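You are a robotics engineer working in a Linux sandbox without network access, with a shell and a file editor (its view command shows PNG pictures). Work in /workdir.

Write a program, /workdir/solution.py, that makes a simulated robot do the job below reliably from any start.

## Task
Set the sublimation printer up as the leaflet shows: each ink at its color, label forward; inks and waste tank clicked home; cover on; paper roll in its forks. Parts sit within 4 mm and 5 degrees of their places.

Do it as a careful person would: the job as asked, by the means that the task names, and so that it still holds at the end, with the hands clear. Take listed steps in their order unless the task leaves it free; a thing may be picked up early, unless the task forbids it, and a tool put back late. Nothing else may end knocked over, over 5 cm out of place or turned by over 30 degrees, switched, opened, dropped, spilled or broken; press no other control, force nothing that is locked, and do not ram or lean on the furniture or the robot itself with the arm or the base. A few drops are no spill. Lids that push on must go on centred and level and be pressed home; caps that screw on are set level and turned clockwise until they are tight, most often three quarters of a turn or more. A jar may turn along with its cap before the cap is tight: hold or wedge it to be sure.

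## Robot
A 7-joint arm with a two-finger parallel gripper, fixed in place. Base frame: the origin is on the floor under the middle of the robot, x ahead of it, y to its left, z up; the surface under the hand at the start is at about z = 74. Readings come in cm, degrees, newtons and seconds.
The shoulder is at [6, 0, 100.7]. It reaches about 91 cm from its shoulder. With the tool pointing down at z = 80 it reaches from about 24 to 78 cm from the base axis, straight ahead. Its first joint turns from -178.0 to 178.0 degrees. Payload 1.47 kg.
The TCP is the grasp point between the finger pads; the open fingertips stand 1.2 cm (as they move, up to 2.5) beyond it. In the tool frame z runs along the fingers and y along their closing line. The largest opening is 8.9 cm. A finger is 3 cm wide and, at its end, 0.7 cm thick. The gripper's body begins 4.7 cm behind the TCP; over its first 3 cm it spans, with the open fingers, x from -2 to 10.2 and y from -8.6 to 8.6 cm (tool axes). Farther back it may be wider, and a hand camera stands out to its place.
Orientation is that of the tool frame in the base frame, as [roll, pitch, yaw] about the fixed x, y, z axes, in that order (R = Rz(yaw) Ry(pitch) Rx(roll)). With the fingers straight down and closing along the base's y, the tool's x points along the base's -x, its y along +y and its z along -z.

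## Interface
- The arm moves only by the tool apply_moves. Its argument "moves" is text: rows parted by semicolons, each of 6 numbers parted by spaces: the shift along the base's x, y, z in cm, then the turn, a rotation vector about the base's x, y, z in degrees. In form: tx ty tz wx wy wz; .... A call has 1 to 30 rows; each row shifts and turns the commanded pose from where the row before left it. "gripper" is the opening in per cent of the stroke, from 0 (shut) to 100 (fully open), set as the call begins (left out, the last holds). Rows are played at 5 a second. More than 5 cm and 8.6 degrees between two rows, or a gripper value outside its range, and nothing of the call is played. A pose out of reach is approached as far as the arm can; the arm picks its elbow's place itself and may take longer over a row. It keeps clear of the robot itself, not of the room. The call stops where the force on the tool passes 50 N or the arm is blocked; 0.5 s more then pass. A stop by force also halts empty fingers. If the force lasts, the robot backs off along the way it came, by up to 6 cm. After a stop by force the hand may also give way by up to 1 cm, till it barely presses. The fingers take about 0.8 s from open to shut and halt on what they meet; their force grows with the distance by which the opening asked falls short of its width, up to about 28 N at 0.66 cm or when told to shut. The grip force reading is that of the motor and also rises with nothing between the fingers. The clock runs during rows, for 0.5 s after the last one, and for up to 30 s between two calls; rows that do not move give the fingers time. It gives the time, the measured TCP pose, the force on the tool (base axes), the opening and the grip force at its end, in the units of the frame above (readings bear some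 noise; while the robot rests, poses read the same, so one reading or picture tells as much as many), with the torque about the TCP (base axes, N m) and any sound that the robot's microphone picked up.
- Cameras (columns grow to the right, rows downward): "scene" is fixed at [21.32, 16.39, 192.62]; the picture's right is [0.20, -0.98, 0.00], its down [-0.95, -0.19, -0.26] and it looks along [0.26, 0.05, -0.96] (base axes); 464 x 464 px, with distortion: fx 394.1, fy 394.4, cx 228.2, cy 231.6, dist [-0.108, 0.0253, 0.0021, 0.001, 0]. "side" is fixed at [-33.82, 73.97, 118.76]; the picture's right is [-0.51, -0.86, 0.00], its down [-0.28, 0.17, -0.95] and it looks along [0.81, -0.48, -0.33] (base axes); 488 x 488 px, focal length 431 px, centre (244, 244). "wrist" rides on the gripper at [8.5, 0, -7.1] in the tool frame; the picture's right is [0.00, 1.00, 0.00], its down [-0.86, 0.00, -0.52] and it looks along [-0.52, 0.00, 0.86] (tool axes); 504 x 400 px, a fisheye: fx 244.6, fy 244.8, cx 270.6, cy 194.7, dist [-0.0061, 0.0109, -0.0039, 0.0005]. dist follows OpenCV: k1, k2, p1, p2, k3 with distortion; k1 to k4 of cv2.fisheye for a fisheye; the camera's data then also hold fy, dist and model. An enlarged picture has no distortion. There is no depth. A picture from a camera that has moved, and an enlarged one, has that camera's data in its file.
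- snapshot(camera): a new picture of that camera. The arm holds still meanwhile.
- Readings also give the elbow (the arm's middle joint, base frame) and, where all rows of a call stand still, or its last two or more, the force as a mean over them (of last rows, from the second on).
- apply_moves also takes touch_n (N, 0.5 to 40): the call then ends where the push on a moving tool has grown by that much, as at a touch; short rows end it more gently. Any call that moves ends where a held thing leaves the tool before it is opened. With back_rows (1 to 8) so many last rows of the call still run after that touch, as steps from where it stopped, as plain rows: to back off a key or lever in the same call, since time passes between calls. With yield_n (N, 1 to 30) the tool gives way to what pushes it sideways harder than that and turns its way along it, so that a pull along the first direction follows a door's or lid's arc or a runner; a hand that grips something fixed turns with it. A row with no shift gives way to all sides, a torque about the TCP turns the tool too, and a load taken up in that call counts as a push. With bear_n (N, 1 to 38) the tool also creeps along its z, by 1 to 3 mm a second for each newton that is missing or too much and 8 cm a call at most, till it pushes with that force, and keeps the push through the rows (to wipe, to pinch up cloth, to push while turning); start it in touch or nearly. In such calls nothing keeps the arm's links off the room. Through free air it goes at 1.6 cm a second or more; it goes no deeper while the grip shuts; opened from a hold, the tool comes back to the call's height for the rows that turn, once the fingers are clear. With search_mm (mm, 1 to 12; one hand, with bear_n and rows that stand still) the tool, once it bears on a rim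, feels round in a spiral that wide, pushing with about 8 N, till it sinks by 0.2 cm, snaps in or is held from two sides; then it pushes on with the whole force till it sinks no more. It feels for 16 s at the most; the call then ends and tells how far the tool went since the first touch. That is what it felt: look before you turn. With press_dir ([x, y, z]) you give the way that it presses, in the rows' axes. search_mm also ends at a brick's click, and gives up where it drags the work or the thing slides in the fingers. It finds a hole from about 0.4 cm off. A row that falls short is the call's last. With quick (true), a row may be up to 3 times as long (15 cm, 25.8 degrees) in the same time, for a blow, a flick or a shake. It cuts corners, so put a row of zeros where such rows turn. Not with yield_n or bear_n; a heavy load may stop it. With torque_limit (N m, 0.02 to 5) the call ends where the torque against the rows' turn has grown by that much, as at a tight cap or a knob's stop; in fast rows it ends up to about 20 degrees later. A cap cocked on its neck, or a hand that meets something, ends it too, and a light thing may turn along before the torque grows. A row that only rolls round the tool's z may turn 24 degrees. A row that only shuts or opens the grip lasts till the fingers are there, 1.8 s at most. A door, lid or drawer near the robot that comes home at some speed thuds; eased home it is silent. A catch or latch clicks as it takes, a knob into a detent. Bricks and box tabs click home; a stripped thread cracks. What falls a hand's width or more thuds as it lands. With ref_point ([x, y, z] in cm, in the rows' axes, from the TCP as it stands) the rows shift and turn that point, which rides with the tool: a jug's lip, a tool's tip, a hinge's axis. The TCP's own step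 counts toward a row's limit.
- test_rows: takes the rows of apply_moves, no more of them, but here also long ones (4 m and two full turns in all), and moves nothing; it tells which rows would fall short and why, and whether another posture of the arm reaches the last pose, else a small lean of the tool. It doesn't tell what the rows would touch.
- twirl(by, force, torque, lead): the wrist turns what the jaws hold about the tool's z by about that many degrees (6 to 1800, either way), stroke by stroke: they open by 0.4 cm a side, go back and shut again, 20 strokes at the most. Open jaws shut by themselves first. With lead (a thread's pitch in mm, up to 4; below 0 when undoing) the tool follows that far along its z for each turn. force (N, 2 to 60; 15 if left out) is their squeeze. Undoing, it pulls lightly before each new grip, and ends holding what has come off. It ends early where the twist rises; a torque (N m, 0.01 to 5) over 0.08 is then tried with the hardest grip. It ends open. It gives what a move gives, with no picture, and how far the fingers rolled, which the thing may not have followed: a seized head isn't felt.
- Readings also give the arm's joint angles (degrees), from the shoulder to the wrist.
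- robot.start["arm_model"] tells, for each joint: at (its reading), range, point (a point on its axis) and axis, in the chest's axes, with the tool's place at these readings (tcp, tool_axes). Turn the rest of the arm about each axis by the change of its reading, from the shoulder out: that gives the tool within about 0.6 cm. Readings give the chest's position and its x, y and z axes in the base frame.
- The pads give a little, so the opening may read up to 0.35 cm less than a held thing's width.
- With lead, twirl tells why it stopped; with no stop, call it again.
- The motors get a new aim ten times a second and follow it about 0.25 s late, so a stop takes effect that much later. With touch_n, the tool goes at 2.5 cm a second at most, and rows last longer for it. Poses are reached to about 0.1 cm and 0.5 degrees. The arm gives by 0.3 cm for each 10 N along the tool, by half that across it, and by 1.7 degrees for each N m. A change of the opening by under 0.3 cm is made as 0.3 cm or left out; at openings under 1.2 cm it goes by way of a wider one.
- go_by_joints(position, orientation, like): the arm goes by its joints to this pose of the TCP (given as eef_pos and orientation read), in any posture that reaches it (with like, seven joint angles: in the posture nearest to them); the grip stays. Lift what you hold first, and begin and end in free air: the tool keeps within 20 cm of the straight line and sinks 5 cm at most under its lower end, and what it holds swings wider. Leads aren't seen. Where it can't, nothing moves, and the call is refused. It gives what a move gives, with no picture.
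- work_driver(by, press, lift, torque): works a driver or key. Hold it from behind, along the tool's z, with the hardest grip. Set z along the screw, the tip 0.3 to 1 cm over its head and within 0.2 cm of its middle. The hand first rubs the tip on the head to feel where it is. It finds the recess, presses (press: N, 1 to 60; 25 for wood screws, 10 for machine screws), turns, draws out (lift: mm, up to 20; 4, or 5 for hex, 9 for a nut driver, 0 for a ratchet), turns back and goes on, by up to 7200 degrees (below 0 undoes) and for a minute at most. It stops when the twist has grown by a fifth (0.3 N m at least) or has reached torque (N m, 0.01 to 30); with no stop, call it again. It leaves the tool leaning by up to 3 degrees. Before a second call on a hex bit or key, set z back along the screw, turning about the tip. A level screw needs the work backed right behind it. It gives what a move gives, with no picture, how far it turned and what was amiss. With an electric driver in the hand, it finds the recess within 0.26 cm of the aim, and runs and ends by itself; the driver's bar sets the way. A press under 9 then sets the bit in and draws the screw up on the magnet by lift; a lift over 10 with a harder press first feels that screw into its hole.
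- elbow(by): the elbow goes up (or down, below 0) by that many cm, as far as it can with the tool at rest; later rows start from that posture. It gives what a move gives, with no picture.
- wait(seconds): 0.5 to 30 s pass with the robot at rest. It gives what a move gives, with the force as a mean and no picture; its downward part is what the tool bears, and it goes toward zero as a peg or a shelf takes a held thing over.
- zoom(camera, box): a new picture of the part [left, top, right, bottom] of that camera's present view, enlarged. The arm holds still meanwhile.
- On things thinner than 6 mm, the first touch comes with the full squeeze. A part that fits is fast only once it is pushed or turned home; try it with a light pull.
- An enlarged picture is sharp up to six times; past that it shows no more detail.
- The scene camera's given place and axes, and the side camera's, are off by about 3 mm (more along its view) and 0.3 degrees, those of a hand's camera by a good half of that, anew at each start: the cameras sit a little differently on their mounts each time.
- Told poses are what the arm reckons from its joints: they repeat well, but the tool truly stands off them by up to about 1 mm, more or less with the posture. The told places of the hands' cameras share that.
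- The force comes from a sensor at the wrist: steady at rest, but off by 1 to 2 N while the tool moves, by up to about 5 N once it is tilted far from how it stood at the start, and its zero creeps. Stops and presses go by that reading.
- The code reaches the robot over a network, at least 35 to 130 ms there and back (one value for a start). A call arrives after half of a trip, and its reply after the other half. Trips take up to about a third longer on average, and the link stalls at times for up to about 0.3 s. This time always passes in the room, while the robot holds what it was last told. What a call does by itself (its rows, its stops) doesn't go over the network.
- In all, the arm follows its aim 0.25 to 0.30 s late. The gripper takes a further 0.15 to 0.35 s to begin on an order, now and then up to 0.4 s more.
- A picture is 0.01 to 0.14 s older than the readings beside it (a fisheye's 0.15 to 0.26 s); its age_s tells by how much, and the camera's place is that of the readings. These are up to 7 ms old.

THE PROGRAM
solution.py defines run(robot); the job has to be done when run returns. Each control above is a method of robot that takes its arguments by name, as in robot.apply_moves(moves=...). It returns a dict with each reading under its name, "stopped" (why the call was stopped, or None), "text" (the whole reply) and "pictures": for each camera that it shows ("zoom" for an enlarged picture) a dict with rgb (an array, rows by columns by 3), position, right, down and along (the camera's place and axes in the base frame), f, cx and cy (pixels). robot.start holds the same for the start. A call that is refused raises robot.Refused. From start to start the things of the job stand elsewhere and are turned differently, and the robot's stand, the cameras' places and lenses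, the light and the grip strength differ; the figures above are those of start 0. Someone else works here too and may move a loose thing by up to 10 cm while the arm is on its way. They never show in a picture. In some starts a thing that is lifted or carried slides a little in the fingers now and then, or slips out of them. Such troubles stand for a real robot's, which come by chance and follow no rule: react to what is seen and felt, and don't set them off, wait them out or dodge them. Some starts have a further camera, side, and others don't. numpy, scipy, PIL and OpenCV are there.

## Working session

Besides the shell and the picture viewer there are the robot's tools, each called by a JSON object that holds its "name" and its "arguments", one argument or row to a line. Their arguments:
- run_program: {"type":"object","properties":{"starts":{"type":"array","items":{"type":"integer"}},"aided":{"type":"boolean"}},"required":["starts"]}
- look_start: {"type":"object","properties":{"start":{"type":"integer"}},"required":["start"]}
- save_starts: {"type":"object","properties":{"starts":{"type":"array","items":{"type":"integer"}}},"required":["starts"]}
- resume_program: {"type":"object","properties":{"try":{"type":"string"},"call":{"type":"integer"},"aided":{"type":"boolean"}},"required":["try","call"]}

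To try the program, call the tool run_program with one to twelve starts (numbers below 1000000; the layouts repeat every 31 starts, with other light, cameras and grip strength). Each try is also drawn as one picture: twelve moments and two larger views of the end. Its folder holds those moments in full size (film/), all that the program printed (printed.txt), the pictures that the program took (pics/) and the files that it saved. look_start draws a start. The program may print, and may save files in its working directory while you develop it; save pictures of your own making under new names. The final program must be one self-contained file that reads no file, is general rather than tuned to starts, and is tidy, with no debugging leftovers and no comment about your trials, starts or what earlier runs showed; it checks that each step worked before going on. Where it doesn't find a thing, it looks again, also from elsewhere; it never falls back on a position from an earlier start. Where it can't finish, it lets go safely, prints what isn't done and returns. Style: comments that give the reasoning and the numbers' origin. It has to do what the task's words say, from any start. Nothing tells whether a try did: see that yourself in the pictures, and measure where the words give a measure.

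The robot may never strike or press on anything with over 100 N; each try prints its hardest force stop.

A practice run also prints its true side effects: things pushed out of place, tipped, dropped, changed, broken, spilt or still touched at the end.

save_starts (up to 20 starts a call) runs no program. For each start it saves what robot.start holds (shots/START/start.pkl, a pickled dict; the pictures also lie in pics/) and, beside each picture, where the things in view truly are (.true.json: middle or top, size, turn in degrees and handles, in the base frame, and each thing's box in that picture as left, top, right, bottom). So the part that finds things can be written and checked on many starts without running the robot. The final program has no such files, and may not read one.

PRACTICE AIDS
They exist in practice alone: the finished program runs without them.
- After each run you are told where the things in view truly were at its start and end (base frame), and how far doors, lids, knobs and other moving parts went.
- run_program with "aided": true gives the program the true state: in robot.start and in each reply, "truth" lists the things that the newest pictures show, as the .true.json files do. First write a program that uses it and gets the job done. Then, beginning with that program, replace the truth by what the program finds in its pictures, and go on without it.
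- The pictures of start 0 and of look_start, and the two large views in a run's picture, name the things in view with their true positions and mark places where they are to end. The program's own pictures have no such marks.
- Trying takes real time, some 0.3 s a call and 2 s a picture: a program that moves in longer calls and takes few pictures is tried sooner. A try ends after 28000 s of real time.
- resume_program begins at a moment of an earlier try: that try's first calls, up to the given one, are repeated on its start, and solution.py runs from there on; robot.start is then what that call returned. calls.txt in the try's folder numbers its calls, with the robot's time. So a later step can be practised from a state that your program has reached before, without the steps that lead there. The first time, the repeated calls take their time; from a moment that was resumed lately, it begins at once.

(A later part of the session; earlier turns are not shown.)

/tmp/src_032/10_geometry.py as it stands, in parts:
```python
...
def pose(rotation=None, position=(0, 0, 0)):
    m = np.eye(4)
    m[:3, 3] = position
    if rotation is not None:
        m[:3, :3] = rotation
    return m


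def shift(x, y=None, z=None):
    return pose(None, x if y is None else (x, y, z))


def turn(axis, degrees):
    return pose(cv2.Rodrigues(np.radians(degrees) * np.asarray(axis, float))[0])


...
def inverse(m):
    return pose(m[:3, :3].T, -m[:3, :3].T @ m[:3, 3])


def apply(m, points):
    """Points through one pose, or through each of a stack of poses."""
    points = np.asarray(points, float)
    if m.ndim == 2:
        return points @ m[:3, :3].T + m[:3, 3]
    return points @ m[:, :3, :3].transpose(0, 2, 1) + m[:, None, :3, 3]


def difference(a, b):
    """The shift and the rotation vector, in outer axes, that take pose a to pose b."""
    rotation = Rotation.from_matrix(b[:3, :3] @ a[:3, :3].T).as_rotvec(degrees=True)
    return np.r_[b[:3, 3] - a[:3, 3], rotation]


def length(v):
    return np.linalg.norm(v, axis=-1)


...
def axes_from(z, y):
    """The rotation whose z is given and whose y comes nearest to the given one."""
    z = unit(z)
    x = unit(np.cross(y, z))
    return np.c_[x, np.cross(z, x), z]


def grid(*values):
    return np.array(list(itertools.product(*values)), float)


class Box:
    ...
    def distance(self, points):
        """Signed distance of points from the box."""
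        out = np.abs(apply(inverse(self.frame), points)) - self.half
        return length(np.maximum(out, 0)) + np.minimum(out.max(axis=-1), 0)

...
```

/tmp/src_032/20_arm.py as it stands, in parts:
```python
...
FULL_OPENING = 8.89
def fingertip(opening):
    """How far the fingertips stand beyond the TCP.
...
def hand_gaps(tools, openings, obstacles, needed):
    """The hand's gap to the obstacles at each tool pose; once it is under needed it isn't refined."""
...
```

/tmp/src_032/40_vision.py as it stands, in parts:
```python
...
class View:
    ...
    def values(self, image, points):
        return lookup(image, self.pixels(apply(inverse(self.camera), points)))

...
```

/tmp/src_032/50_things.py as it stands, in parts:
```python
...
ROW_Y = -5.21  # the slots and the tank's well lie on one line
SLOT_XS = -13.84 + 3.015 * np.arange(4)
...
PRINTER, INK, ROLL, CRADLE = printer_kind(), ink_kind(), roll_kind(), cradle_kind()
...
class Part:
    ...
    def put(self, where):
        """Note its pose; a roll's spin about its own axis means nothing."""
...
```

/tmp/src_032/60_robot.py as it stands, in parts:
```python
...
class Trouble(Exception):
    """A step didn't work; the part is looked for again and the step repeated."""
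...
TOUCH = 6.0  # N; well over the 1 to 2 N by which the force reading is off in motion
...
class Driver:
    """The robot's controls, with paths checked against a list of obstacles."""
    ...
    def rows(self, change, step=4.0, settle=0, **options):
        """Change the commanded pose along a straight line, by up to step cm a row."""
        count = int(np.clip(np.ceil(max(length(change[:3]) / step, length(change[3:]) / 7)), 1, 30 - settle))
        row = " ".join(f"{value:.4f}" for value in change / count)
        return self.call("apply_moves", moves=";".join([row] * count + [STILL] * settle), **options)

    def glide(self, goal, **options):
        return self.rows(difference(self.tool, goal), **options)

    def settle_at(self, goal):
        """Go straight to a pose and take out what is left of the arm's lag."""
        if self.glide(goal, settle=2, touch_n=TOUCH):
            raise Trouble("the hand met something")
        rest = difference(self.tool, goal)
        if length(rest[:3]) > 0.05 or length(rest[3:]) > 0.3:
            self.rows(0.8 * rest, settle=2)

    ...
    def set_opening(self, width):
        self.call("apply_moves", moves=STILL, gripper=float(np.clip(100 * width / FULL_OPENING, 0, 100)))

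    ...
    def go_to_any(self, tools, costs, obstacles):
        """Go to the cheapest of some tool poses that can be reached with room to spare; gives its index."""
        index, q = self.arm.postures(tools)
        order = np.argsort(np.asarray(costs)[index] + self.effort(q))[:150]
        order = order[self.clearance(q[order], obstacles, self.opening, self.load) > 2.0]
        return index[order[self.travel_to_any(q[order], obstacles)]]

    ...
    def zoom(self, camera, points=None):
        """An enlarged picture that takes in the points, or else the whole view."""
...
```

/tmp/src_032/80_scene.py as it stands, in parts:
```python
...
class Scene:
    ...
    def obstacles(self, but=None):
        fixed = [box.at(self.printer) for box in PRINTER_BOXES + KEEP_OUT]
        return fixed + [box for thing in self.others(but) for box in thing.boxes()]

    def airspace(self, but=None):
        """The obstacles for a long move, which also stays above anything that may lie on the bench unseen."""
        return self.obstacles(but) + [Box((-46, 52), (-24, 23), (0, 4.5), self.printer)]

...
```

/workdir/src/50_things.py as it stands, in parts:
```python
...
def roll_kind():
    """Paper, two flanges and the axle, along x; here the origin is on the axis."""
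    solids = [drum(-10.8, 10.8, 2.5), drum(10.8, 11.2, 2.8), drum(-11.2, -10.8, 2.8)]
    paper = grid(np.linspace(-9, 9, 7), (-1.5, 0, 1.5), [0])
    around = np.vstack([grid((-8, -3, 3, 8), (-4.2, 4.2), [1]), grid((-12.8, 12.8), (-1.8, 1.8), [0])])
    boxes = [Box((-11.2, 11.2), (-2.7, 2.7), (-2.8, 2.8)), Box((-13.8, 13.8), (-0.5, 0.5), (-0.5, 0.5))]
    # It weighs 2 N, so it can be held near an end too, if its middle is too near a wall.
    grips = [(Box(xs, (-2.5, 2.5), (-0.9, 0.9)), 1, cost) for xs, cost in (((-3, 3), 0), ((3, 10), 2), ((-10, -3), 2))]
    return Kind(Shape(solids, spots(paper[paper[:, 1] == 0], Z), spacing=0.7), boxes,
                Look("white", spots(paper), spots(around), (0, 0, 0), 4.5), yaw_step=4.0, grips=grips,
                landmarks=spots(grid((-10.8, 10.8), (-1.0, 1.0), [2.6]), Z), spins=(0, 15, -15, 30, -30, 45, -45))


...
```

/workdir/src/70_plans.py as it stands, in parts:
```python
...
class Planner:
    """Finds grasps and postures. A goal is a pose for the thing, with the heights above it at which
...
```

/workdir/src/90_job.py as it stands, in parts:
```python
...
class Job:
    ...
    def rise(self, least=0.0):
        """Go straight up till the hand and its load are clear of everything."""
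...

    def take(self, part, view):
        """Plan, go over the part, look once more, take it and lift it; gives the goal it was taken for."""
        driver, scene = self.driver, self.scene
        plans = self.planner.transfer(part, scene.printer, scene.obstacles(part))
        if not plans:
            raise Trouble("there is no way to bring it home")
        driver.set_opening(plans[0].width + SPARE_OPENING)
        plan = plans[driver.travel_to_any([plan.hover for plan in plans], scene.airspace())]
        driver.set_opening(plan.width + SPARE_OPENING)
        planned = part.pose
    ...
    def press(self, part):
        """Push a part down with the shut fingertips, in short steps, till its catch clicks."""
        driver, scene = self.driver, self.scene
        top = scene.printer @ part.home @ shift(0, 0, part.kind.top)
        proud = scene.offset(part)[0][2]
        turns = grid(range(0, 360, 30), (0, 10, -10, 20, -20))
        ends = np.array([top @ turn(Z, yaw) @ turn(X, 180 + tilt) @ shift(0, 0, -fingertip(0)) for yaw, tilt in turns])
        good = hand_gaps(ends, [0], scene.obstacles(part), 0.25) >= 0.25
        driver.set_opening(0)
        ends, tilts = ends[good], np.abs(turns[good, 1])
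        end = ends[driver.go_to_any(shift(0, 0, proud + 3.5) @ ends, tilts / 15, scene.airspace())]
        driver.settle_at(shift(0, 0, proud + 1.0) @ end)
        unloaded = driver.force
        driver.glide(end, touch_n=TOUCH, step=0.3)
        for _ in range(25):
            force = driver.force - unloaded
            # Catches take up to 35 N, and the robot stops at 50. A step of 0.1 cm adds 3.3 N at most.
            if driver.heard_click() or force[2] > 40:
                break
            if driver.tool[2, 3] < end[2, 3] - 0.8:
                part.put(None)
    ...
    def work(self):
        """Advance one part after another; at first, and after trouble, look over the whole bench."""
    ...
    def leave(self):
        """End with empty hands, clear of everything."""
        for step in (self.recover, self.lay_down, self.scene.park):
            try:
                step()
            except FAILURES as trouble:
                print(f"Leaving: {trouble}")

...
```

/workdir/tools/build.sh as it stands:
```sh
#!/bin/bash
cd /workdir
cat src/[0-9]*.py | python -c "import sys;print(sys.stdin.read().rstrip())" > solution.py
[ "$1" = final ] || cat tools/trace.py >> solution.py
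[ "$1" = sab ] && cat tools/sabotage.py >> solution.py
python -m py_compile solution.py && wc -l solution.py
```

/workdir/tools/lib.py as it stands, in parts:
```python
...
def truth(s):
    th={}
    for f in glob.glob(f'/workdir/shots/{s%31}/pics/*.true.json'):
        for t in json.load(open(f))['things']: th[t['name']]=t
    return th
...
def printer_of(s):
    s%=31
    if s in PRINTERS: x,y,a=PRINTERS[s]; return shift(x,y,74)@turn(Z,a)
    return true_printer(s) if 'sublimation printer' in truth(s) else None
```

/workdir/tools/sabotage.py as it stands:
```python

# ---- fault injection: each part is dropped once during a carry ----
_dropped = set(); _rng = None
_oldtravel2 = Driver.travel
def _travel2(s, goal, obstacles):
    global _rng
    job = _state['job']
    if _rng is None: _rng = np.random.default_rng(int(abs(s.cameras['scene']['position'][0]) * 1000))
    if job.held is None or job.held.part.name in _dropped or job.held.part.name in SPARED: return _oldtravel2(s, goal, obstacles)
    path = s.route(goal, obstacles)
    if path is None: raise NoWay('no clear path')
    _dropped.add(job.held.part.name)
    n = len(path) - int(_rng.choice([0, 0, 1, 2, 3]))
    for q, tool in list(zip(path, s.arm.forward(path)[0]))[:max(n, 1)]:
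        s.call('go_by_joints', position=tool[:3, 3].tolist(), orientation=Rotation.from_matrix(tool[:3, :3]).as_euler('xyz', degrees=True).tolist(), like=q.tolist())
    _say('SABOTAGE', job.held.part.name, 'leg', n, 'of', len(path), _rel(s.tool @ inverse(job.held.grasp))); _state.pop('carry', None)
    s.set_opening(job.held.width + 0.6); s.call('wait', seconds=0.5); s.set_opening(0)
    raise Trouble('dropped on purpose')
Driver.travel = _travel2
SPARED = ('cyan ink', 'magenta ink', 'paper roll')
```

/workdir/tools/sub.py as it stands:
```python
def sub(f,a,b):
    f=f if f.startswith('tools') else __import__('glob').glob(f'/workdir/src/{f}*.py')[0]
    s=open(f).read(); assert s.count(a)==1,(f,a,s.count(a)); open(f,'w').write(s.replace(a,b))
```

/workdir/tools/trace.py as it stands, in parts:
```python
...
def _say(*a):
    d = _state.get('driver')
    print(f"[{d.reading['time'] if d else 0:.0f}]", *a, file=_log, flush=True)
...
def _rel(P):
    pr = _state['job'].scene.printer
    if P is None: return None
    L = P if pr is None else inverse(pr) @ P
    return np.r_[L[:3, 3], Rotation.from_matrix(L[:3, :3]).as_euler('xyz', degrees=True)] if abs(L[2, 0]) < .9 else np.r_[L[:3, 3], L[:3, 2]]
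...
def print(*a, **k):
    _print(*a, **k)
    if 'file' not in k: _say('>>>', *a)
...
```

View /workdir/runs/035_start5/pics/000_scene.png

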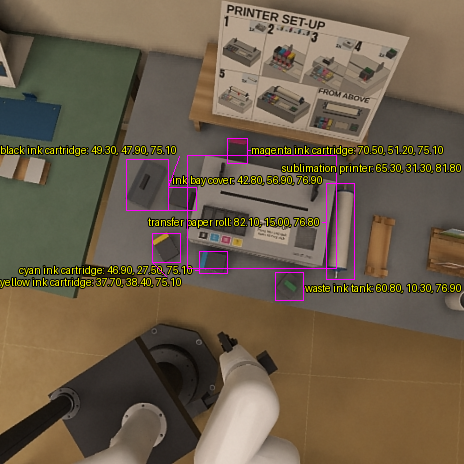

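```bash
cd /workdir; cat > /tmp/l5.py <<'E'
exec(open('/workdir/tools/lib.py').read())
np.set_printoptions(precision=1,suppress=True,linewidth=200)
t=truth(5); P=printer_of(5); print(difference(np.eye(4),P))
for n,v in t.items():
    c=np.array(v['centre']); print(n,c,v['yaw'],'local',apply(inverse(P),c),'yaw',v['yaw']-difference(np.eye(4),P)[5],'r',length(c[:2]-[6,0]).round(1))
E
python /tmp/l5.py; cat tools/plan_test.py; grep -h '^\[.*>>>' runs/*_start5/log.txt | sort | uniq -c | tail -30
```

```text
[ 65.3  31.3  74.    0.    0.  -45. ]
ink bay cover [42.8 56.9 76.9] 33.0 local [-34.    2.2   2.9] yaw 78.0 r 67.8
transfer paper roll [82.1 15.  76.8] -132.0 local [23.4  0.4  2.8] yaw -87.0 r 77.6
waste ink tank [60.8 10.3 76.9] -72.0 local [ 11.7 -18.    2.9] yaw -27.0 r 55.8
black ink cartridge [49.3 47.9 75.1] 130.0 local [-23.1   0.4   1.1] yaw 175.0 r 64.6
cyan ink cartridge [46.9 27.5 75.1] -47.0 local [-10.3 -15.7   1.1] yaw -2.0 r 49.3
magenta ink cartridge [70.5 51.2 75.1] -131.0 local [-10.4  17.7   1.1] yaw -86.0 r 82.4
yellow ink cartridge [37.7 38.4 75.1] -92.0 local [-24.5 -14.5   1.1] yaw -47.0 r 49.8
sublimation printer [65.3 31.3 81.8] -45.0 local [0.  0.  7.8] yaw 0.0 r 67.1
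exec(open('/workdir/tools/lib.py').read())
for s in map(int,sys.argv[1:]):
    th=truth(s); P=printer_of(s)
    if P is None: continue
    d=Driver(FakeRobot(s)); pl=Planner(d)
    parts=job_parts(); cr=Part('cradle',CRADLE)
    for i in range(4): parts[i].home=shift(SLOT_XS[i],ROW_Y,7.6)
    for p in parts+[cr]: p.pose=true_pose(p.name,th[NAMES[p.name]]) if NAMES[p.name] in th else None
    out=[]
    for p in parts:
        obs=[b.at(P) for b in PRINTER_BOXES+KEEP_OUT]+[b for o in parts+[cr] if o is not p for b in o.boxes()]
        t=time.time(); txt=p.name[:3]
        for k in range(3):
            plans=pl.transfer(p,P,obs)
            if not plans: txt+=' NONE'; break
            a=plans[0]; txt+=f" [{a.cost-a.goal.cost:.1f} w{a.width:.1f} {lean(a.start):.0f}/{lean(a.end):.0f}{' d%.1f'%a.drop if a.goal.drops[0]!=a.drop else ''}{' U' if pl.unseen(p.kind,a.grasp,a.width) else ''}]"
            p.pose=a.goal.pose
            if a.goal.entry: break
        out.append(txt+f" {time.time()-t:.0f}s")
        p.pose=P@p.home
    print(s,' '.join(out),flush=True)
      1 [314] >>> magenta ink: its label can't be read from here
      1 [318] >>> magenta ink: its label can't be read from here
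      1 [321] >>> magenta ink: its label can't be read from here
      1 [412] >>> magenta ink: its label can't be read from here
      1 [414] >>> magenta ink: its label can't be read from here
      1 [417] >>> magenta ink: its label can't be read from here
      1 [419] >>> magenta ink: its label can't be read from here
      1 [422] >>> magenta ink: its label can't be read from here
      1 [425] >>> magenta ink: its label can't be read from here
      1 [427] >>> magenta ink: its label can't be read from here
      1 [435] >>> Not done: magenta ink, cover, waste tank, paper roll
```

```bash
cd /workdir; grep -n ' 7[4-9]\.\| 8[01]\.' runs/032_start94/calls.txt | head -20; grep ' 16[3-9]\.\| 17[01]\.' runs/032_start86/calls.txt; cat > solution.py <<'E'
import numpy as np, cv2
def run(robot):
    r=robot.start
    print(r['time'], r['eef_pos'], r['orientation'], r['joint angles'], r['width'], r['wrist_force'], r['ft_torque'], r['stopped'], r.get('heard'))
    ims=[]
    for cam in ('scene','side','wrist'):
        try: p=robot.snapshot(camera=cam)['pictures'][cam]
        except Exception as e: continue
        if cam=='wrist': ims.append(cv2.resize(p['rgb'],(600,480))); continue
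        v=np.array(r['eef_pos'])+[0,0,6]-p['position']; z=v@p['along']; u=p['cx']+p['f']*(v@p['right'])/z; w=p['cy']+p['f']*(v@p['down'])/z
        h=22*p['f']/z; H,W=p['rgb'].shape[:2]; u=np.clip(u,h,W-h); w=np.clip(w,h,H-h)
        ims.append(cv2.resize(robot.zoom(camera=cam,box=[u-h,w-h,u+h,w+h])['pictures']['zoom']['rgb'],(480,480)))
    cv2.imwrite('m.png',np.hstack(ims)[:,:,::-1])
    for i in range(8):
        r=robot.apply_moves(moves='0 0 -0.15 0 0 0;0 0 -0.15 0 0 0;0 0 0 0 0 0;0 0 0 0 0 0'); print(r['eef_pos'],r['wrist_force'],r['ft_torque'])
        if np.linalg.norm(r['wrist_force'])>10: break
E
```

```text
37:37 75.6 s apply_moves
38:38 76.8 s apply_moves
39:39 80.0 s apply_moves
40:40 81.1 s wait
92 164.6 s apply_moves
93 165.8 s apply_moves
94 169.1 s apply_moves
95 170.2 s wait
96 171.6 s apply_moves
```

{"name": "resume_program", "arguments": {
  "try": "032_start94",
  "call": 39
}}

```text
start 94: the program ran to its end; ended at 83 s after 7 calls; force stops 0; side effects: pr black is still touched; picture: runs/036_start94/film.png
truly, at the start (base frame, cm): ink bay cover middle [40.6, 50.4, 76.9], turned 137.0 degrees; transfer paper roll middle [72.8, -7.6, 77.7], turned 72.0 degrees; waste ink tank middle [54.0, -3.3, 76.9], turned -88.0 degrees; black ink cartridge middle [23.1, 41.7, 75.1], turned -28.0 degrees; cyan ink cartridge middle [21.9, 29.0, 75.1], turned 173.0 degrees; magenta ink cartridge middle [35.9, 39.9, 75.1], turned -13.0 degrees; yellow ink cartridge middle [30.6, 19.6, 75.1], turned -37.0 degrees; sublimation printer middle [54.7, 20.7, 81.8], turned -45.0 degrees
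truly, at the end (base frame, cm): ink bay cover middle [40.6, 50.4, 76.9], turned 137.0 degrees; transfer paper roll middle [72.8, -7.6, 77.7], turned 72.0 degrees; waste ink tank middle [54.0, -3.3, 76.9], turned -88.0 degrees; black ink cartridge middle [18.1, 37.6, 75.1], turned 29.0 degrees; cyan ink cartridge middle [21.9, 29.0, 75.1], turned 173.0 degrees; magenta ink cartridge middle [35.9, 39.9, 75.1], turned -13.0 degrees; yellow ink cartridge middle [30.6, 19.6, 75.1], turned -37.0 degrees; small photo panel middle [5.7, 69.7, 75.8], turned -44.0 degrees; small photo panel middle [-0.5, 75.9, 75.8], turned -48.0 degrees; panel rest middle [-0.5, 75.9, 74.8], turned -45.0 degrees; sublimation printer middle [54.7, 20.7, 81.8], turned -45.0 degrees
80.0 [21.23, 42.79, 78.67] [179.8, -45.2, -27.8] [90.0, 29.1, -2.3, 115.2, -42.9, 66.4, 144.4] 6.6 [0.3, 1.0, 1.1] [-0.12, 0.11, -0.1] stopped in row 2: the force on the tool changed by as much as was asked; the commanded pose now lies on the row's line, as far along as the tool got None
[21.25, 42.81, 78.64] [0.5, 0.1, 6.8] [-0.31, 0.2, -0.07]
[21.28, 42.89, 78.59] [0.4, -0.5, 13.5] [-0.6, 0.28, -0.08]
```

{"name": "resume_program", "arguments": {
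  "try": "032_start86",
  "call": 94
}}

```text
start 86: the program ran to its end; ended at 181 s after 13 calls; force stops 0; side effects: pr cyan is still touched; picture: runs/037_start86/film.png
truly, at the start (base frame, cm): ink bay cover middle [30.9, 59.0, 76.9], turned -165.0 degrees; transfer paper roll middle [73.6, 5.4, 77.7], turned 16.0 degrees; waste ink tank middle [49.8, 8.8, 76.9], turned -56.0 degrees; black ink cartridge middle [32.0, 25.8, 75.1], turned 118.0 degrees; cyan ink cartridge middle [22.8, 32.9, 75.1], turned 70.0 degrees; magenta ink cartridge middle [10.3, 48.7, 75.1], turned -180.0 degrees; yellow ink cartridge middle [16.5, 54.3, 75.1], turned 133.0 degrees; sublimation printer middle [47.6, 34.9, 81.8], turned -45.0 degrees; leaflet middle [71.1, 58.6, 97.3], turned -46.0 degrees
truly, at the end (base frame, cm): ink bay cover middle [30.9, 59.0, 76.9], turned -165.0 degrees; transfer paper roll middle [73.6, 5.4, 77.7], turned 16.0 degrees; waste ink tank middle [49.8, 8.8, 76.9], turned -56.0 degrees; black ink cartridge middle [34.2, 40.9, 85.0], turned -45.0 degrees; cyan ink cartridge middle [26.8, 30.2, 76.4], turned 155.0 degrees; magenta ink cartridge middle [10.3, 48.7, 75.1], turned -180.0 degrees; yellow ink cartridge middle [16.5, 54.3, 75.1], turned 133.0 degrees; sublimation printer middle [47.6, 34.9, 81.8], turned -45.0 degrees
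169.1 [22.77, 32.88, 78.47] [179.6, 14.6, 71.0] [54.1, 10.5, 9.8, 136.3, -5.3, 48.0, -3.0] 6.59 [-1.0, 0.0, 1.4] [0.01, -0.16, 0.03] stopped in row 2: the force on the tool changed by as much as was asked; the commanded pose now lies on the row's line, as far along as the tool got None
[22.91, 32.91, 78.39] [-1.1, -1.7, 5.6] [-0.04, -0.28, -0.03]
[22.86, 32.96, 78.03] [-0.9, 0.0, 3.8] [0.03, -0.2, 0.03]
[22.91, 33.0, 77.7] [-0.7, 0.5, 3.4] [0.05, -0.11, 0.02]
[22.89, 32.97, 77.5] [-0.7, -0.1, 5.3] [-0.03, -0.28, 0.0]
[22.86, 32.99, 77.19] [-0.8, -0.1, 5.2] [0.06, -0.23, 0.02]
[22.9, 33.0, 76.88] [-1.0, -1.0, 6.2] [0.04, -0.28, -0.01]
[22.99, 33.0, 76.73] [0.1, -1.6, 9.0] [-0.01, -0.41, -0.04]
[23.15, 33.03, 76.58] [1.3, -2.1, 10.8] [-0.02, -0.5, -0.05]
```

{"name": "save_starts", "arguments": {
  "starts": [93]
}}

```text
shots/93: start.pkl, pics/000_scene.true.json, pics/000_wrist.true.json, pics/000_side.true.json
```

```bash
cd /workdir; grep ' 83[4-9]\.' runs/032_start93/calls.txt; tools/build.sh; python - <<'E'
import pickle
s=pickle.load(open('/workdir/shots/93/start.pkl','rb'))
pickle.dump(s,open('/tmp/s93.pkl','wb'))
E
cat >> solution.py <<'E'

import base64 as _b64
def _resume(robot):
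    import pickle
    now = robot.start
    fake = SimpleNamespace(start=pickle.loads(_b64.b64decode(_S)))
    job = Job(fake); job.driver.robot = robot; job.driver.reading = now
    job.driver.set_opening(FULL_OPENING); job.driver.rows(np.array([0,0,14.,0,0,0]))
    sc = job.scene
    sc.printer = shift(47.6,27.8,74)@turn(Z,-45); sc.measured=True
    for i,p in enumerate(sc.parts[:6]):
        if i<4: p.home=shift(SLOT_XS[i],ROW_Y,7.6)
        p.put(sc.printer@p.home); p.done=p.felt_home=True
    old=Planner.beginnings
    def ends_only(s,kind,grasps,where,obstacles):
        if kind is ROLL: k=np.abs(grasps[0][:,0,3])>6; grasps=tuple(v[k] for v in grasps)
        return old(s,kind,grasps,where,obstacles)
    Planner.beginnings=ends_only
    job.work(); job.leave()
    print([p.name for p in sc.parts if not p.done])
_run=_resume
E
python - <<'E'
import base64,pickle,numpy as np
s=pickle.load(open('/tmp/s93.pkl','rb'))
for p in s['pictures'].values(): p['rgb']=np.zeros(p['rgb'].shape[:2]+(0,),np.uint8)
open('/workdir/solution.py','a').write('_S=%r\n'%base64.b64encode(pickle.dumps(s)))
E
wc -c solution.py
```

```text
507 835.3 s apply_moves
508 836.4 s wait
509 838.0 s apply_moves
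510 839.6 s go_by_joints
2072 solution.py
118991 solution.py
```

{"name": "resume_program", "arguments": {
  "try": "032_start93",
  "call": 509
}}

```text
start 93: the program ran to its end; ended at 1115 s after 245 calls; force stops 0; side effects: none; picture: runs/039_start93/film.png
truly, at the start (base frame, cm): ink bay cover middle [38.6, 59.6, 76.9], turned -84.0 degrees; transfer paper roll middle [62.7, 5.4, 76.8], turned 36.0 degrees; waste ink tank middle [82.5, -1.0, 76.9], turned -116.0 degrees; black ink cartridge middle [24.4, 49.9, 75.1], turned 142.0 degrees; cyan ink cartridge middle [30.3, 18.0, 75.1], turned -127.0 degrees; magenta ink cartridge middle [24.6, 25.8, 75.1], turned -1.0 degrees; yellow ink cartridge middle [38.5, 11.8, 75.1], turned -120.0 degrees; sublimation printer middle [47.6, 27.8, 81.8], turned -45.0 degrees
truly, at the end (base frame, cm): ink bay cover middle [37.2, 30.7, 87.7], turned -45.0 degrees; transfer paper roll middle [61.4, 11.8, 76.8], turned 42.0 degrees; waste ink tank middle [52.7, 15.3, 84.4], turned 135.0 degrees; black ink cartridge middle [34.1, 33.9, 85.0], turned -45.0 degrees; cyan ink cartridge middle [36.3, 31.8, 85.0], turned -46.0 degrees; magenta ink cartridge middle [38.4, 29.6, 85.0], turned -45.0 degrees; yellow ink cartridge middle [40.5, 27.5, 85.0], turned -45.0 degrees
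paper roll: it isn't in the fingers
paper roll: there is no way to bring it home
paper roll: there is no way to bring it home
paper roll: there is no way to bring it home
paper roll: there is no way to bring it home
paper roll: there is no way to bring it home
paper roll: there is no way to bring it home
paper roll: there is no way to bring it home
paper roll: there is no way to bring it home
paper roll: there is no way to bring it home
paper roll: there is no way to bring it home
paper roll: there is no way to bring it home
paper roll: there is no way to bring it home
paper roll: there is no way to bring it home
paper roll: there is no way to bring it home
['paper roll']
```

```bash
cd /workdir; grep -v 'survey \(black\|cyan\|magenta\|yellow\|cover\|waste\)' runs/039_start93/log.txt | head -50 | cut -c1-200; sed -n 1,200p runs/039_start93/calls.txt | awk '$1>525 && $1<560'
```

```text
[841] RECOVER 
[842] SURVEY
[844]   printer v0 0.92 [-0.32  0.12 -0.   -0.01  0.01 -0.18]
[844]   match paper roll v3 level 0.45 [22.29 -4.78  3.7  -0.   -0.   78.76]
[844]   match paper roll v3 level 0.56 [21.55 -4.09  3.7   0.    0.   85.39]
[844]   match paper roll v5 level 0.81 [21.36 -4.42  2.8  -0.01  0.04 83.96]
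[844]   match paper roll v6 level 0.82 [21.35 -4.42  2.8  -0.01  0.01 83.92]
[844]   match cradle v5 level 0.90 [36.01 -1.59 -0.01 -0.01  0.07 90.15]
[844]   match cradle v6 level 0.85 [36.   -1.51 -0.01 -0.    0.05 90.05]
[844]   survey paper roll [21.35 -4.42  2.8   0.    0.01 83.92]
[844]   survey cradle [36.01 -1.59 -0.01 -0.01  0.07 90.15]
[844] ADVANCE paper roll
[860]   match paper roll v7 loose 0.88 [21.35 -4.59  2.78  0.51 -0.07 83.9 ]
[860] TAKE paper roll
[860] PLAN paper roll 81 cost 4.3 w 5.0 lean 30/5 drop 0.0 home [ -7.  40.  13.  71.  19.  83. -37.] [ 35.  19.   5.  93.   4.  69. -96.]
[882]   match paper roll v8 loose 0.75 [21.31 -4.55  2.71 -1.18 -0.25 83.9 ]
[899] >>> paper roll: it isn't in the fingers
[899] RECOVER 
[903] SURVEY
[907]   printer v9 0.91 [-0.32  0.12 -0.   -0.01  0.01 -0.18]
[907]   match cradle v14 level 0.86 [36.02 -1.63 -0.01 -0.02  0.08 90.23]
[907]   match cradle v14 loose 0.89 [36.04 -1.51 -0.3  -1.47  1.22 90.13]
[907]   match paper roll v10 level 0.39 [-40.34 -13.95   3.7   -0.    -0.07  89.86]
[907]   match paper roll v12 level 0.45 [22.74 -2.14  3.7  -0.    0.02 76.34]
[907]   match paper roll v12 level 0.48 [21.84 -2.02  3.7  -0.    0.02 88.9 ]
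[907]   match paper roll v14 level 0.80 [21.12 -1.55  2.8  -0.01 -0.02 86.8 ]
[907]   match paper roll v15 level 0.85 [21.25 -1.84  3.7   0.    0.03 86.81]
[907]   survey paper roll [21.25 -1.84  3.7  -0.    0.03 86.81]
[907]   survey cradle [36.01 -1.59 -0.01 -0.01  0.07 90.15]
[907] ADVANCE paper roll
[924]   match paper roll v16 loose 0.86 [21.13 -1.55  2.91 -2.93  0.15 86.66]
[924] TAKE paper roll
[924] PLAN paper roll 0
[924] >>> paper roll: there is no way to bring it home
[924] RECOVER 
[928] SURVEY
[930]   printer v17 0.92 [-0.32  0.12 -0.   -0.01  0.01 -0.18]
[930]   match paper roll v22 loose 0.82 [20.95 -1.19  1.58 -0.52 -3.62 86.51]
[930]   match cradle v22 level 0.89 [36.01 -1.58 -0.02 -0.02  0.13 90.  ]
[930]   match cradle v22 loose 0.90 [36.03 -1.5  -0.38 -1.48  1.04 90.03]
[930]   survey paper roll [21.13 -1.55  2.91 -0.    0.15 86.66]
[930]   survey cradle [36.01 -1.59 -0.01 -0.01  0.07 90.15]
[930] ADVANCE paper roll
[938]   match paper roll v24 loose 0.86 [21.13 -1.55  2.95  0.84  0.29 86.74]
[938] TAKE paper roll
[938] PLAN paper roll 0
[938] >>> paper roll: there is no way to bring it home
[938] RECOVER 
[942] SURVEY
[944]   printer v25 0.92 [-0.32  0.12 -0.   -0.01  0.01 -0.18]
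```

```bash
cd /workdir; awk '$2>878 && $2<903' runs/039_start93/calls.txt; head -3 runs/039_start93/calls.txt; cat > solution.py <<'E'
import numpy as np, cv2
def run(robot):
    def say(r): print(r['time'], r['eef_pos'], r['width'], r['grasp_force'], r['wrist_force'], r['ft_torque'], r['stopped'], r.get('heard'))
    say(robot.start)
    ims=[]
    def pic():
        ims.append(robot.snapshot(camera='wrist')['pictures']['wrist']['rgb'])
    pic()
    say(robot.apply_moves(moves='0 0 0 0 0 0',gripper=0)); pic()
    say(robot.apply_moves(moves='0 0 0.5 0 0 0;0 0 0.5 0 0 0;0 0 0.5 0 0 0')); pic()
    for i in range(3):
        say(robot.apply_moves(moves='0 0 1 0 0 0;0 0 1 0 0 0')); pic()
    cv2.imwrite('m.png',np.vstack([np.hstack(ims[:3]),np.hstack(ims[3:])])[:,:,::-1])
E
```

```text
528 878.5 s go_by_joints
529 880.1 s go_by_joints
530 881.0 s apply_moves
531 882.1 s wait
532 882.2 s zoom
533 883.9 s apply_moves
534 885.2 s apply_moves
535 891.4 s apply_moves
536 892.6 s apply_moves
537 893.9 s apply_moves
538 895.8 s apply_moves
539 897.1 s apply_moves
540 899.3 s apply_moves
541 900.5 s wait
542 902.7 s apply_moves
1 1.1 s wait
2 2.6 s go_by_joints
3 2.7 s zoom
```

{"name": "resume_program", "arguments": {
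  "try": "039_start93",
  "call": 537
}}

```text
start 93: the program ran to its end; ended at 901 s after 11 calls; force stops 0; side effects: pr roll is still touched; picture: runs/040_start93/film.png
truly, at the start (base frame, cm): ink bay cover middle [38.6, 59.6, 76.9], turned -84.0 degrees; transfer paper roll middle [62.7, 5.4, 76.8], turned 36.0 degrees; waste ink tank middle [82.5, -1.0, 76.9], turned -116.0 degrees; black ink cartridge middle [24.4, 49.9, 75.1], turned 142.0 degrees; cyan ink cartridge middle [30.3, 18.0, 75.1], turned -127.0 degrees; magenta ink cartridge middle [24.6, 25.8, 75.1], turned -1.0 degrees; yellow ink cartridge middle [38.5, 11.8, 75.1], turned -120.0 degrees; sublimation printer middle [47.6, 27.8, 81.8], turned -45.0 degrees
truly, at the end (base frame, cm): ink bay cover middle [37.2, 30.7, 87.7], turned -45.0 degrees; transfer paper roll middle [59.5, 9.7, 84.2], turned 39.0 degrees; waste ink tank middle [52.7, 15.3, 84.4], turned 135.0 degrees; black ink cartridge middle [34.1, 33.9, 85.0], turned -45.0 degrees; cyan ink cartridge middle [36.3, 31.8, 85.0], turned -46.0 degrees; magenta ink cartridge middle [38.4, 29.6, 85.0], turned -45.0 degrees; yellow ink cartridge middle [40.5, 27.5, 85.0], turned -45.0 degrees; roll cradle middle [72.0, 1.3, 75.1], turned -45.0 degrees; sublimation printer middle [47.6, 27.8, 81.8], turned -45.0 degrees; hills picture pane middle [91.4, -8.1, 79.1], turned -45.0 degrees; dog picture pane middle [84.9, -14.6, 79.1], turned -45.0 degrees; leaflet middle [72.4, 51.6, 97.3], turned -45.0 degrees; pane rack middle [92.1, -15.3, 75.1], turned -45.0 degrees; diffuser tube middle [81.9, -24.2, 77.5], turned -135.0 degrees
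893.9 [64.92, 12.93, 78.05] 6.57 0.1 [0.8, -0.8, 1.0] [0.05, 0.09, 0.02] None None
896.0 [64.9, 12.97, 78.06] 4.98 27.8 [0.8, -0.9, 0.9] [0.09, 0.07, 0.02] None None
897.3 [64.88, 12.87, 79.52] 4.98 28.2 [0.8, -0.9, -3.2] [0.19, -0.14, 0.01] None None
898.5 [64.86, 12.93, 81.53] 4.98 27.7 [1.0, -0.9, -2.7] [0.18, -0.13, 0.02] None None
899.6 [64.86, 12.96, 83.49] 4.98 27.3 [0.5, -0.6, -2.9] [0.14, -0.17, 0.02] None None
900.8 [64.86, 12.97, 85.53] 4.98 27.4 [0.7, -0.8, -3.2] [0.19, -0.15, 0.01] None None
```

```bash
cd /workdir; cat > solution.py <<'E'
import numpy as np, cv2
def run(robot):
    def say(r): print(r['time'], r['eef_pos'], r['width'], r['grasp_force'], r['wrist_force'], r['ft_torque'], r['stopped'], r.get('heard'))
    say(robot.start)
    ims=[]
    def pic():
        ims.append(robot.snapshot(camera='wrist')['pictures']['wrist']['rgb'])
    pic()
    for i in range(4):
        say(robot.apply_moves(moves='0 0 1.5 0 0 0;0 0 1.5 0 0 0')); pic()
    say(robot.wait(seconds=2)); pic()
    cv2.imwrite('m.png',np.vstack([np.hstack(ims[:3]),np.hstack(ims[3:])])[:,:,::-1])
E
```

```text
(no output)
```

{"name": "resume_program", "arguments": {
  "try": "039_start93",
  "call": 539
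}}

```text
start 93: the program ran to its end; ended at 905 s after 11 calls; force stops 0; side effects: pr roll is still touched; picture: runs/041_start93/film.png
truly, at the start (base frame, cm): ink bay cover middle [38.6, 59.6, 76.9], turned -84.0 degrees; transfer paper roll middle [62.7, 5.4, 76.8], turned 36.0 degrees; waste ink tank middle [82.5, -1.0, 76.9], turned -116.0 degrees; black ink cartridge middle [24.4, 49.9, 75.1], turned 142.0 degrees; cyan ink cartridge middle [30.3, 18.0, 75.1], turned -127.0 degrees; magenta ink cartridge middle [24.6, 25.8, 75.1], turned -1.0 degrees; yellow ink cartridge middle [38.5, 11.8, 75.1], turned -120.0 degrees; sublimation printer middle [47.6, 27.8, 81.8], turned -45.0 degrees
truly, at the end (base frame, cm): ink bay cover middle [37.2, 30.7, 87.7], turned -45.0 degrees; transfer paper roll middle [59.6, 9.7, 90.2], turned 39.0 degrees; waste ink tank middle [52.7, 15.3, 84.4], turned 135.0 degrees; black ink cartridge middle [34.1, 33.9, 85.0], turned -45.0 degrees; cyan ink cartridge middle [36.3, 31.8, 85.0], turned -46.0 degrees; magenta ink cartridge middle [38.4, 29.6, 85.0], turned -45.0 degrees; yellow ink cartridge middle [40.5, 27.5, 85.0], turned -45.0 degrees; roll cradle middle [72.0, 1.3, 75.1], turned -45.0 degrees; sublimation printer middle [47.6, 27.8, 81.8], turned -45.0 degrees; hills picture pane middle [91.4, -8.1, 79.1], turned -45.0 degrees; dog picture pane middle [84.9, -14.6, 79.1], turned -45.0 degrees; leaflet middle [72.4, 51.6, 97.3], turned -45.0 degrees; pane rack middle [92.1, -15.3, 75.1], turned -45.0 degrees; diffuser tube middle [81.9, -24.2, 77.5], turned -135.0 degrees
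897.1 [64.93, 12.91, 79.58] 4.98 27.3 [1.3, -1.1, -3.0] [0.2, -0.1, 0.04] None None
898.2 [64.87, 12.94, 82.49] 4.98 27.6 [0.8, -1.1, -3.2] [0.23, -0.12, 0.01] None None
899.4 [64.91, 12.92, 85.5] 4.98 28.1 [0.3, -0.7, -3.4] [0.19, -0.19, 0.0] None None
900.6 [64.92, 12.98, 88.47] 4.98 27.8 [0.7, -0.7, -3.4] [0.19, -0.14, 0.02] None None
901.8 [64.93, 12.98, 91.48] 4.98 27.6 [0.8, -0.8, -3.1] [0.17, -0.15, 0.02] None None
904.5 [64.94, 12.98, 91.48] 4.98 27.7 [0.6, -0.7, -3.0] [0.16, -0.17, 0.0] None None
```

```bash
cd /workdir; python - <<'E'
exec(open('/workdir/tools/sub.py').read())
sub('50','It weighs 2 N, so it can be held near an end too','It weighs only 4 N, so it can be held near an end too')
sub('90','''        if not plans:
            raise Trouble("there is no way to bring it home")
''','''        if not plans and part.kind is ROLL and 0 < scene.obstacles()[0].distance(part.pose[:3, 3]) < 6:
            self.roll_out(part)
            raise Trouble("it lay too near the printer")
        if not plans:
            raise Trouble("there is no way to bring it home")
''')
sub('90','''    def take(self, part, view):
''','''    def fingertips_to(self, spots, costs, part, height):
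        """Bring the shut fingertips over the cheapest of some poses for them; gives the tool's pose for that one."""
        driver = self.driver
        ends = spots @ shift(0, 0, -fingertip(0))
        good = hand_gaps(ends, [0], self.scene.obstacles(part), 0.25) >= 0.25
        driver.set_opening(0)
        end = ends[good][driver.go_to_any(shift(0, 0, height) @ ends[good], costs[good], self.scene.airspace())]
        driver.settle_at(shift(0, 0, 1.0) @ end)
        return end

    def roll_out(self, part):
        """Roll the paper roll off the printer's wall, where no finger fits behind it, by stroking its top."""
        along, top = part.pose[:3, 0], part.pose[:3, 3] + 2.5 * Z
        away = np.cross(Z, along) * np.sign(np.cross(Z, along) @ (top - self.scene.printer[:3, 3]))
        choices = grid((0, -3, 3, -6, 6), (-1, 0), (1, -1))
        spots = np.array([pose(axes_from(-Z, side * along), top + x * along + out * away) for x, out, side in choices])
        end = self.fingertips_to(spots, np.abs(choices[:, 0]) / 4 + choices[:, 1], part, 9)
        if self.driver.glide(shift(0, 0, -0.8) @ end, touch_n=TOUCH, step=0.25):
            # The roll goes half as far as the hand, so the fingertips, 3 cm wide, stay on it for 2.6 cm at least.
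            self.driver.rows(np.r_[2.6 * away, 0, 0, 0], step=0.2, bear_n=TOUCH)
        part.put(None)
        self.rise(3)

    def take(self, part, view):
''')
sub('90','''        ends = np.array([top @ turn(Z, yaw) @ turn(X, 180 + tilt) @ shift(0, 0, -fingertip(0)) for yaw, tilt in turns])
        good = hand_gaps(ends, [0], scene.obstacles(part), 0.25) >= 0.25
        driver.set_opening(0)
        ends, tilts = ends[good], np.abs(turns[good, 1])
        end = ends[driver.go_to_any(shift(0, 0, proud + 3.5) @ ends, tilts / 15, scene.airspace())]
        driver.settle_at(shift(0, 0, proud + 1.0) @ end)
''','''        spots = np.array([top @ turn(Z, yaw) @ turn(X, 180 + tilt) for yaw, tilt in turns])
        end = self.fingertips_to(spots, np.abs(turns[:, 1]) / 15, part, proud + 3.5)
        driver.settle_at(shift(0, 0, proud + 1.0) @ end)
''')
sub('90','''        end = ends[good][driver.go_to_any(shift(0, 0, height) @ ends[good], costs[good], self.scene.airspace())]
        driver.settle_at(shift(0, 0, 1.0) @ end)
        return end
''','''        return ends[good][driver.go_to_any(shift(0, 0, height) @ ends[good], costs[good], self.scene.airspace())]
''')
sub('90','''        if self.driver.glide(shift(0, 0, -0.8) @ end, touch_n=TOUCH, step=0.25):
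''','''        self.driver.settle_at(shift(0, 0, 1.0) @ end)
        if self.driver.glide(shift(0, 0, -0.8) @ end, touch_n=TOUCH, step=0.25):
''')
E
cat > tools/resume93.py <<'E'

import base64 as _b64
def _resume(robot):
    import pickle
    now = robot.start
    fake = SimpleNamespace(start=pickle.loads(_b64.b64decode(_S)))
    job = Job(fake); job.driver.robot = robot; job.driver.reading = now
    job.driver.set_opening(FULL_OPENING); job.driver.rows(np.array([0,0,10.,0,0,0]))
    sc = job.scene
    sc.printer = shift(47.6,27.8,74)@turn(Z,-45); sc.measured=True
    for i,p in enumerate(sc.parts[:6]):
        if i<4: p.home=shift(SLOT_XS[i],ROW_Y,7.6)
        p.put(sc.printer@p.home); p.done=p.felt_home=True
    job.work(); job.leave()
    print([p.name for p in sc.parts if not p.done])
_run=_resume
E
python - <<'E'
import base64,pickle,numpy as np
s=pickle.load(open('/tmp/s93.pkl','rb'))
for p in s['pictures'].values(): p['rgb']=np.zeros(p['rgb'].shape[:2]+(0,),np.uint8)
open('/workdir/tools/resume93.py','a').write('_S=%r\n'%base64.b64encode(pickle.dumps(s)))
E
tools/build.sh; cat tools/resume93.py >> solution.py; awk 'length>120' src/*.py; grep -n 'def spots' src/*.py
```

```text
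2094 solution.py
src/30_shapes.py:55:def spots(points, normal=(0, 0, 0)):
```

{"name": "resume_program", "arguments": {
  "try": "039_start93",
  "call": 542
}}

```text
start 93: the program ran to its end; ended at 991 s after 53 calls; force stops 0; side effects: none; picture: runs/042_start93/film.png
truly, at the start (base frame, cm): ink bay cover middle [38.6, 59.6, 76.9], turned -84.0 degrees; transfer paper roll middle [62.7, 5.4, 76.8], turned 36.0 degrees; waste ink tank middle [82.5, -1.0, 76.9], turned -116.0 degrees; black ink cartridge middle [24.4, 49.9, 75.1], turned 142.0 degrees; cyan ink cartridge middle [30.3, 18.0, 75.1], turned -127.0 degrees; magenta ink cartridge middle [24.6, 25.8, 75.1], turned -1.0 degrees; yellow ink cartridge middle [38.5, 11.8, 75.1], turned -120.0 degrees; sublimation printer middle [47.6, 27.8, 81.8], turned -45.0 degrees
truly, at the end (base frame, cm): ink bay cover middle [37.2, 30.7, 87.7], turned -45.0 degrees; transfer paper roll middle [52.8, 32.8, 88.2], turned 135.0 degrees; waste ink tank middle [52.7, 15.3, 84.4], turned 135.0 degrees; black ink cartridge middle [34.1, 33.9, 85.0], turned -45.0 degrees; cyan ink cartridge middle [36.3, 31.8, 85.0], turned -46.0 degrees; magenta ink cartridge middle [38.4, 29.6, 85.0], turned -45.0 degrees; yellow ink cartridge middle [40.5, 27.5, 85.0], turned -45.0 degrees
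[]
```

```bash
cd /workdir; grep -v 'survey \(black\|cyan\|magenta\|yellow\|cover\|waste\)' runs/042_start93/log.txt | head -50 | cut -c1-200
```

```text
[905] RECOVER 
[906] SURVEY
[910]   printer v0 0.91 [-0.32  0.12 -0.   -0.01  0.01 -0.17]
[910]   match paper roll v1 level 0.31 [-41.   -13.54   2.8   -0.    -0.01  89.95]
[910]   match paper roll v5 level 0.86 [30.87 -3.57  2.8   0.01  0.03 88.98]
[910]   match paper roll v6 level 0.90 [30.87 -3.58  2.8   0.01  0.   88.98]
[910]   match cradle v5 level 0.82 [36.29 -1.57 -0.01 -0.    0.07 88.96]
[910]   match cradle v6 level 0.79 [36.29 -1.53 -0.   -0.    0.05 88.97]
[910]   match cradle v6 level 0.60 [36.01 -1.46 -0.   -0.    0.05 94.19]
[910]   survey paper roll [30.87 -3.58  2.8   0.    0.   88.98]
[910]   survey cradle [36.29 -1.57 -0.01 -0.    0.07 88.96]
[910] ADVANCE paper roll
[926]   match paper roll v7 loose 0.90 [30.65 -3.4   2.75 -0.18  0.04 88.88]
[926] TAKE paper roll
[926] PLAN paper roll 271 cost 1.9 w 5.0 lean 30/30 drop 0.0 home [ -8.  24.   9. 113.  40.  27. -78.] [  18.   28.    8.   82.   25.   81. -116.]
[943]   match paper roll v8 loose 0.88 [30.69 -3.43  2.67  0.05  0.38 88.75]
[956] SET_DOWN 
[966]     carried (31, -4, 19) (26, -2, 21) (20, 0, 23) (16, 2, 25) (10, 4, 27) (5, 5, 29) (0, 7, 30) (0, 7, 22)
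[968]   in hand v9 [0. 0. 0. 0. 0. 0.] w 4.98
[975]     apply_moves z 89.45 F [ 0.8 -1.6 -1.6] w 4.98  stopped in row 19: the force on the tool
[978] ADVANCE paper roll
[983]   match paper roll v10 loose 0.88 [  0.08   7.05  14.29  -0.1   -0.06 179.81]
[983]   offset paper roll [ 0.08 -0.17  0.09] 0.2 deg
[983] ADVANCE cover
[987]   match cover v11 level 0.96 [-9.44 -5.39 10.78 -0.02  0.16  0.15]
[987]   match cover v11 loose 0.96 [-9.39 -5.4  10.85  0.14 -0.07  0.07]
[987]   offset cover [-0.11 -0.18  0.08] 0.2 deg
[987] RECOVER 
[991] >>> []
[991] cpu 24 rss 228
```

```bash
cd /workdir; awk '$2>902 && $2<931' runs/039_start93/calls.txt | tr '\n' ';'; python - <<'E'
exec(open('/workdir/tools/sub.py').read())
sub('90','''    def fingertips_to(self, spots, costs''','''    def fingertips_to(self, tips, costs''')
sub('90','ends = spots @ shift','ends = tips @ shift')
sub('90','        spots = np.array([pose(axes_from(-Z, side','        tips = np.array([pose(axes_from(-Z, side')
sub('90','self.fingertips_to(spots, np.abs(choices','self.fingertips_to(tips, np.abs(choices')
sub('90','        spots = np.array([top @','        tips = np.array([top @')
sub('90','self.fingertips_to(spots, np.abs(turns','self.fingertips_to(tips, np.abs(turns')
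E
tools/build.sh; cat tools/resume93.py >> solution.py
```

```text
542 902.7 s apply_moves;543 904.5 s go_by_joints;544 906.6 s go_by_joints;545 906.7 s zoom;546 907.1 s zoom;547 907.3 s zoom;548 907.5 s zoom;549 907.7 s zoom;550 907.9 s zoom;551 908.1 s zoom;552 919.4 s apply_moves;553 921.0 s go_by_joints;554 922.4 s go_by_joints;555 923.5 s wait;556 923.6 s zoom;557 927.8 s wait;558 929.2 s go_by_joints;559 930.5 s go_by_joints;560 930.7 s zoom;2094 solution.py
```

{"name": "resume_program", "arguments": {
  "try": "039_start93",
  "call": 566
}}

```text
start 93: the program ran to its end; ended at 1077 s after 78 calls; force stops 0; side effects: none; picture: runs/043_start93/film.png
truly, at the start (base frame, cm): ink bay cover middle [38.6, 59.6, 76.9], turned -84.0 degrees; transfer paper roll middle [62.7, 5.4, 76.8], turned 36.0 degrees; waste ink tank middle [82.5, -1.0, 76.9], turned -116.0 degrees; black ink cartridge middle [24.4, 49.9, 75.1], turned 142.0 degrees; cyan ink cartridge middle [30.3, 18.0, 75.1], turned -127.0 degrees; magenta ink cartridge middle [24.6, 25.8, 75.1], turned -1.0 degrees; yellow ink cartridge middle [38.5, 11.8, 75.1], turned -120.0 degrees; sublimation printer middle [47.6, 27.8, 81.8], turned -45.0 degrees
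truly, at the end (base frame, cm): ink bay cover middle [37.2, 30.7, 87.7], turned -45.0 degrees; transfer paper roll middle [52.6, 32.9, 88.2], turned 135.0 degrees; waste ink tank middle [52.7, 15.3, 84.4], turned 135.0 degrees; black ink cartridge middle [34.1, 33.9, 85.0], turned -45.0 degrees; cyan ink cartridge middle [36.3, 31.8, 85.0], turned -46.0 degrees; magenta ink cartridge middle [38.4, 29.6, 85.0], turned -45.0 degrees; yellow ink cartridge middle [40.5, 27.5, 85.0], turned -45.0 degrees
[]
```

```bash
cd /workdir; grep -v 'survey \(black\|cyan\|magenta\|yellow\|cover\|waste\)' runs/043_start93/log.txt | head -60 | cut -c1-200
```

```text
[932] RECOVER 
[933] SURVEY
[934]   printer v0 0.92 [-0.32  0.12 -0.   -0.01  0.01 -0.18]
[934]   match paper roll v1 level 0.27 [-30.02 -22.39   3.7    0.    -0.   179.3 ]
[934]   match paper roll v5 level 0.86 [30.87 -3.57  2.8   0.01  0.03 88.98]
[934]   match paper roll v6 level 0.90 [30.86 -3.58  2.8   0.01  0.   88.98]
[934]   match cradle v5 level 0.84 [36.29 -1.57 -0.01 -0.    0.07 88.98]
[934]   match cradle v6 level 0.81 [36.29 -1.53 -0.   -0.    0.06 88.94]
[934]   survey paper roll [30.86 -3.58  2.8   0.    0.   88.98]
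[934]   survey cradle [36.29 -1.57 -0.01 -0.    0.07 88.98]
[934] ADVANCE paper roll
[951]   match paper roll v7 loose 0.91 [30.57 -3.54  2.75 -0.43 -0.42 89.12]
[951] TAKE paper roll
[951] PLAN paper roll 296 cost 1.6 w 5.0 lean 30/30 drop 0.0 home [  8.  24.  -9. 112.  52.  31. -86.] [  18.   28.    8.   82.   25.   81. -116.]
[968]   match paper roll v8 loose 0.89 [30.63 -3.52  2.67 -2.08  0.41 88.55]
[982] SET_DOWN 
[991]     carried (31, -4, 19) (26, -2, 21) (20, 0, 23) (15, 2, 25) (10, 3, 27) (5, 5, 28) (0, 7, 30) (0, 7, 22)
[992]   in hand v9 [0. 0. 0. 0. 0. 0.] w 4.98
[999]     apply_moves z 89.44 F [ 0.1 -1.7 -1.6] w 4.90  stopped in row 19: the force on the tool
[1003] ADVANCE paper roll
[1007]   match paper roll v10 loose 0.81 [   0.32    6.92   14.6     1.81   -0.71 -179.87]
[1007]   offset paper roll [ 0.32 -0.3   0.4 ] 0.7 deg
[1007] TAKE paper roll
[1007] PLAN paper roll 183 cost 2.8 w 5.0 lean 1/0 drop 0.0 home [  32.   19.    3.   92.   -0.   68. -100.] [  36.   20.   -1.   92.    0.   68. -100.]
[1037]   match paper roll v11 loose 0.84 [  -0.14    7.14   14.16   -0.07   -0.64 -179.96]
[1051] SET_DOWN 
[1052]     carried (0, 7, 22)
[1053]   in hand v12 [0. 0. 0. 0. 0. 0.] w 4.90
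[1062]     apply_moves z 88.92 F [ 1.5 -0.3 -2.4] w 4.90  stopped in row 19: the force on the tool
[1065] ADVANCE paper roll
[1069]   match paper roll v13 loose 0.88 [ -0.15   6.96  14.17  -0.09  -0.19 180.  ]
[1069]   offset paper roll [-0.15 -0.26 -0.03] 0.2 deg
[1069] ADVANCE cover
[1074]   match cover v14 level 0.78 [-9.15 -5.4  10.69  0.08  0.05  0.27]
[1074]   match cover v14 loose 0.95 [-9.44 -5.4  10.7   0.18  0.37  0.31]
[1074]   offset cover [-0.11 -0.19  0.  ] 0.5 deg
[1074] RECOVER 
[1077] >>> []
[1077] cpu 50 rss 229
```

```bash
cd /workdir; tools/build.sh; cat tools/resume93.py >> solution.py; cat >> solution.py <<'E'
_oldtr = Planner.transfer
def _tr(s, part, printer, obstacles):
    if part.kind is ROLL and apply(inverse(printer), part.pose[:3,3])[0] < 24: return []
    return _oldtr(s, part, printer, obstacles)
Planner.transfer = _tr
_oldrows = Driver.rows
def _rows(s, change, *a, **k):
    r = _oldrows(s, change, *a, **k)
    if 'bear_n' in k: _say('BEAR', _rel(s.tool), s.force, s.reading['text'][:500])
    return r
Driver.rows = _rows
E
```

```text
2094 solution.py
```

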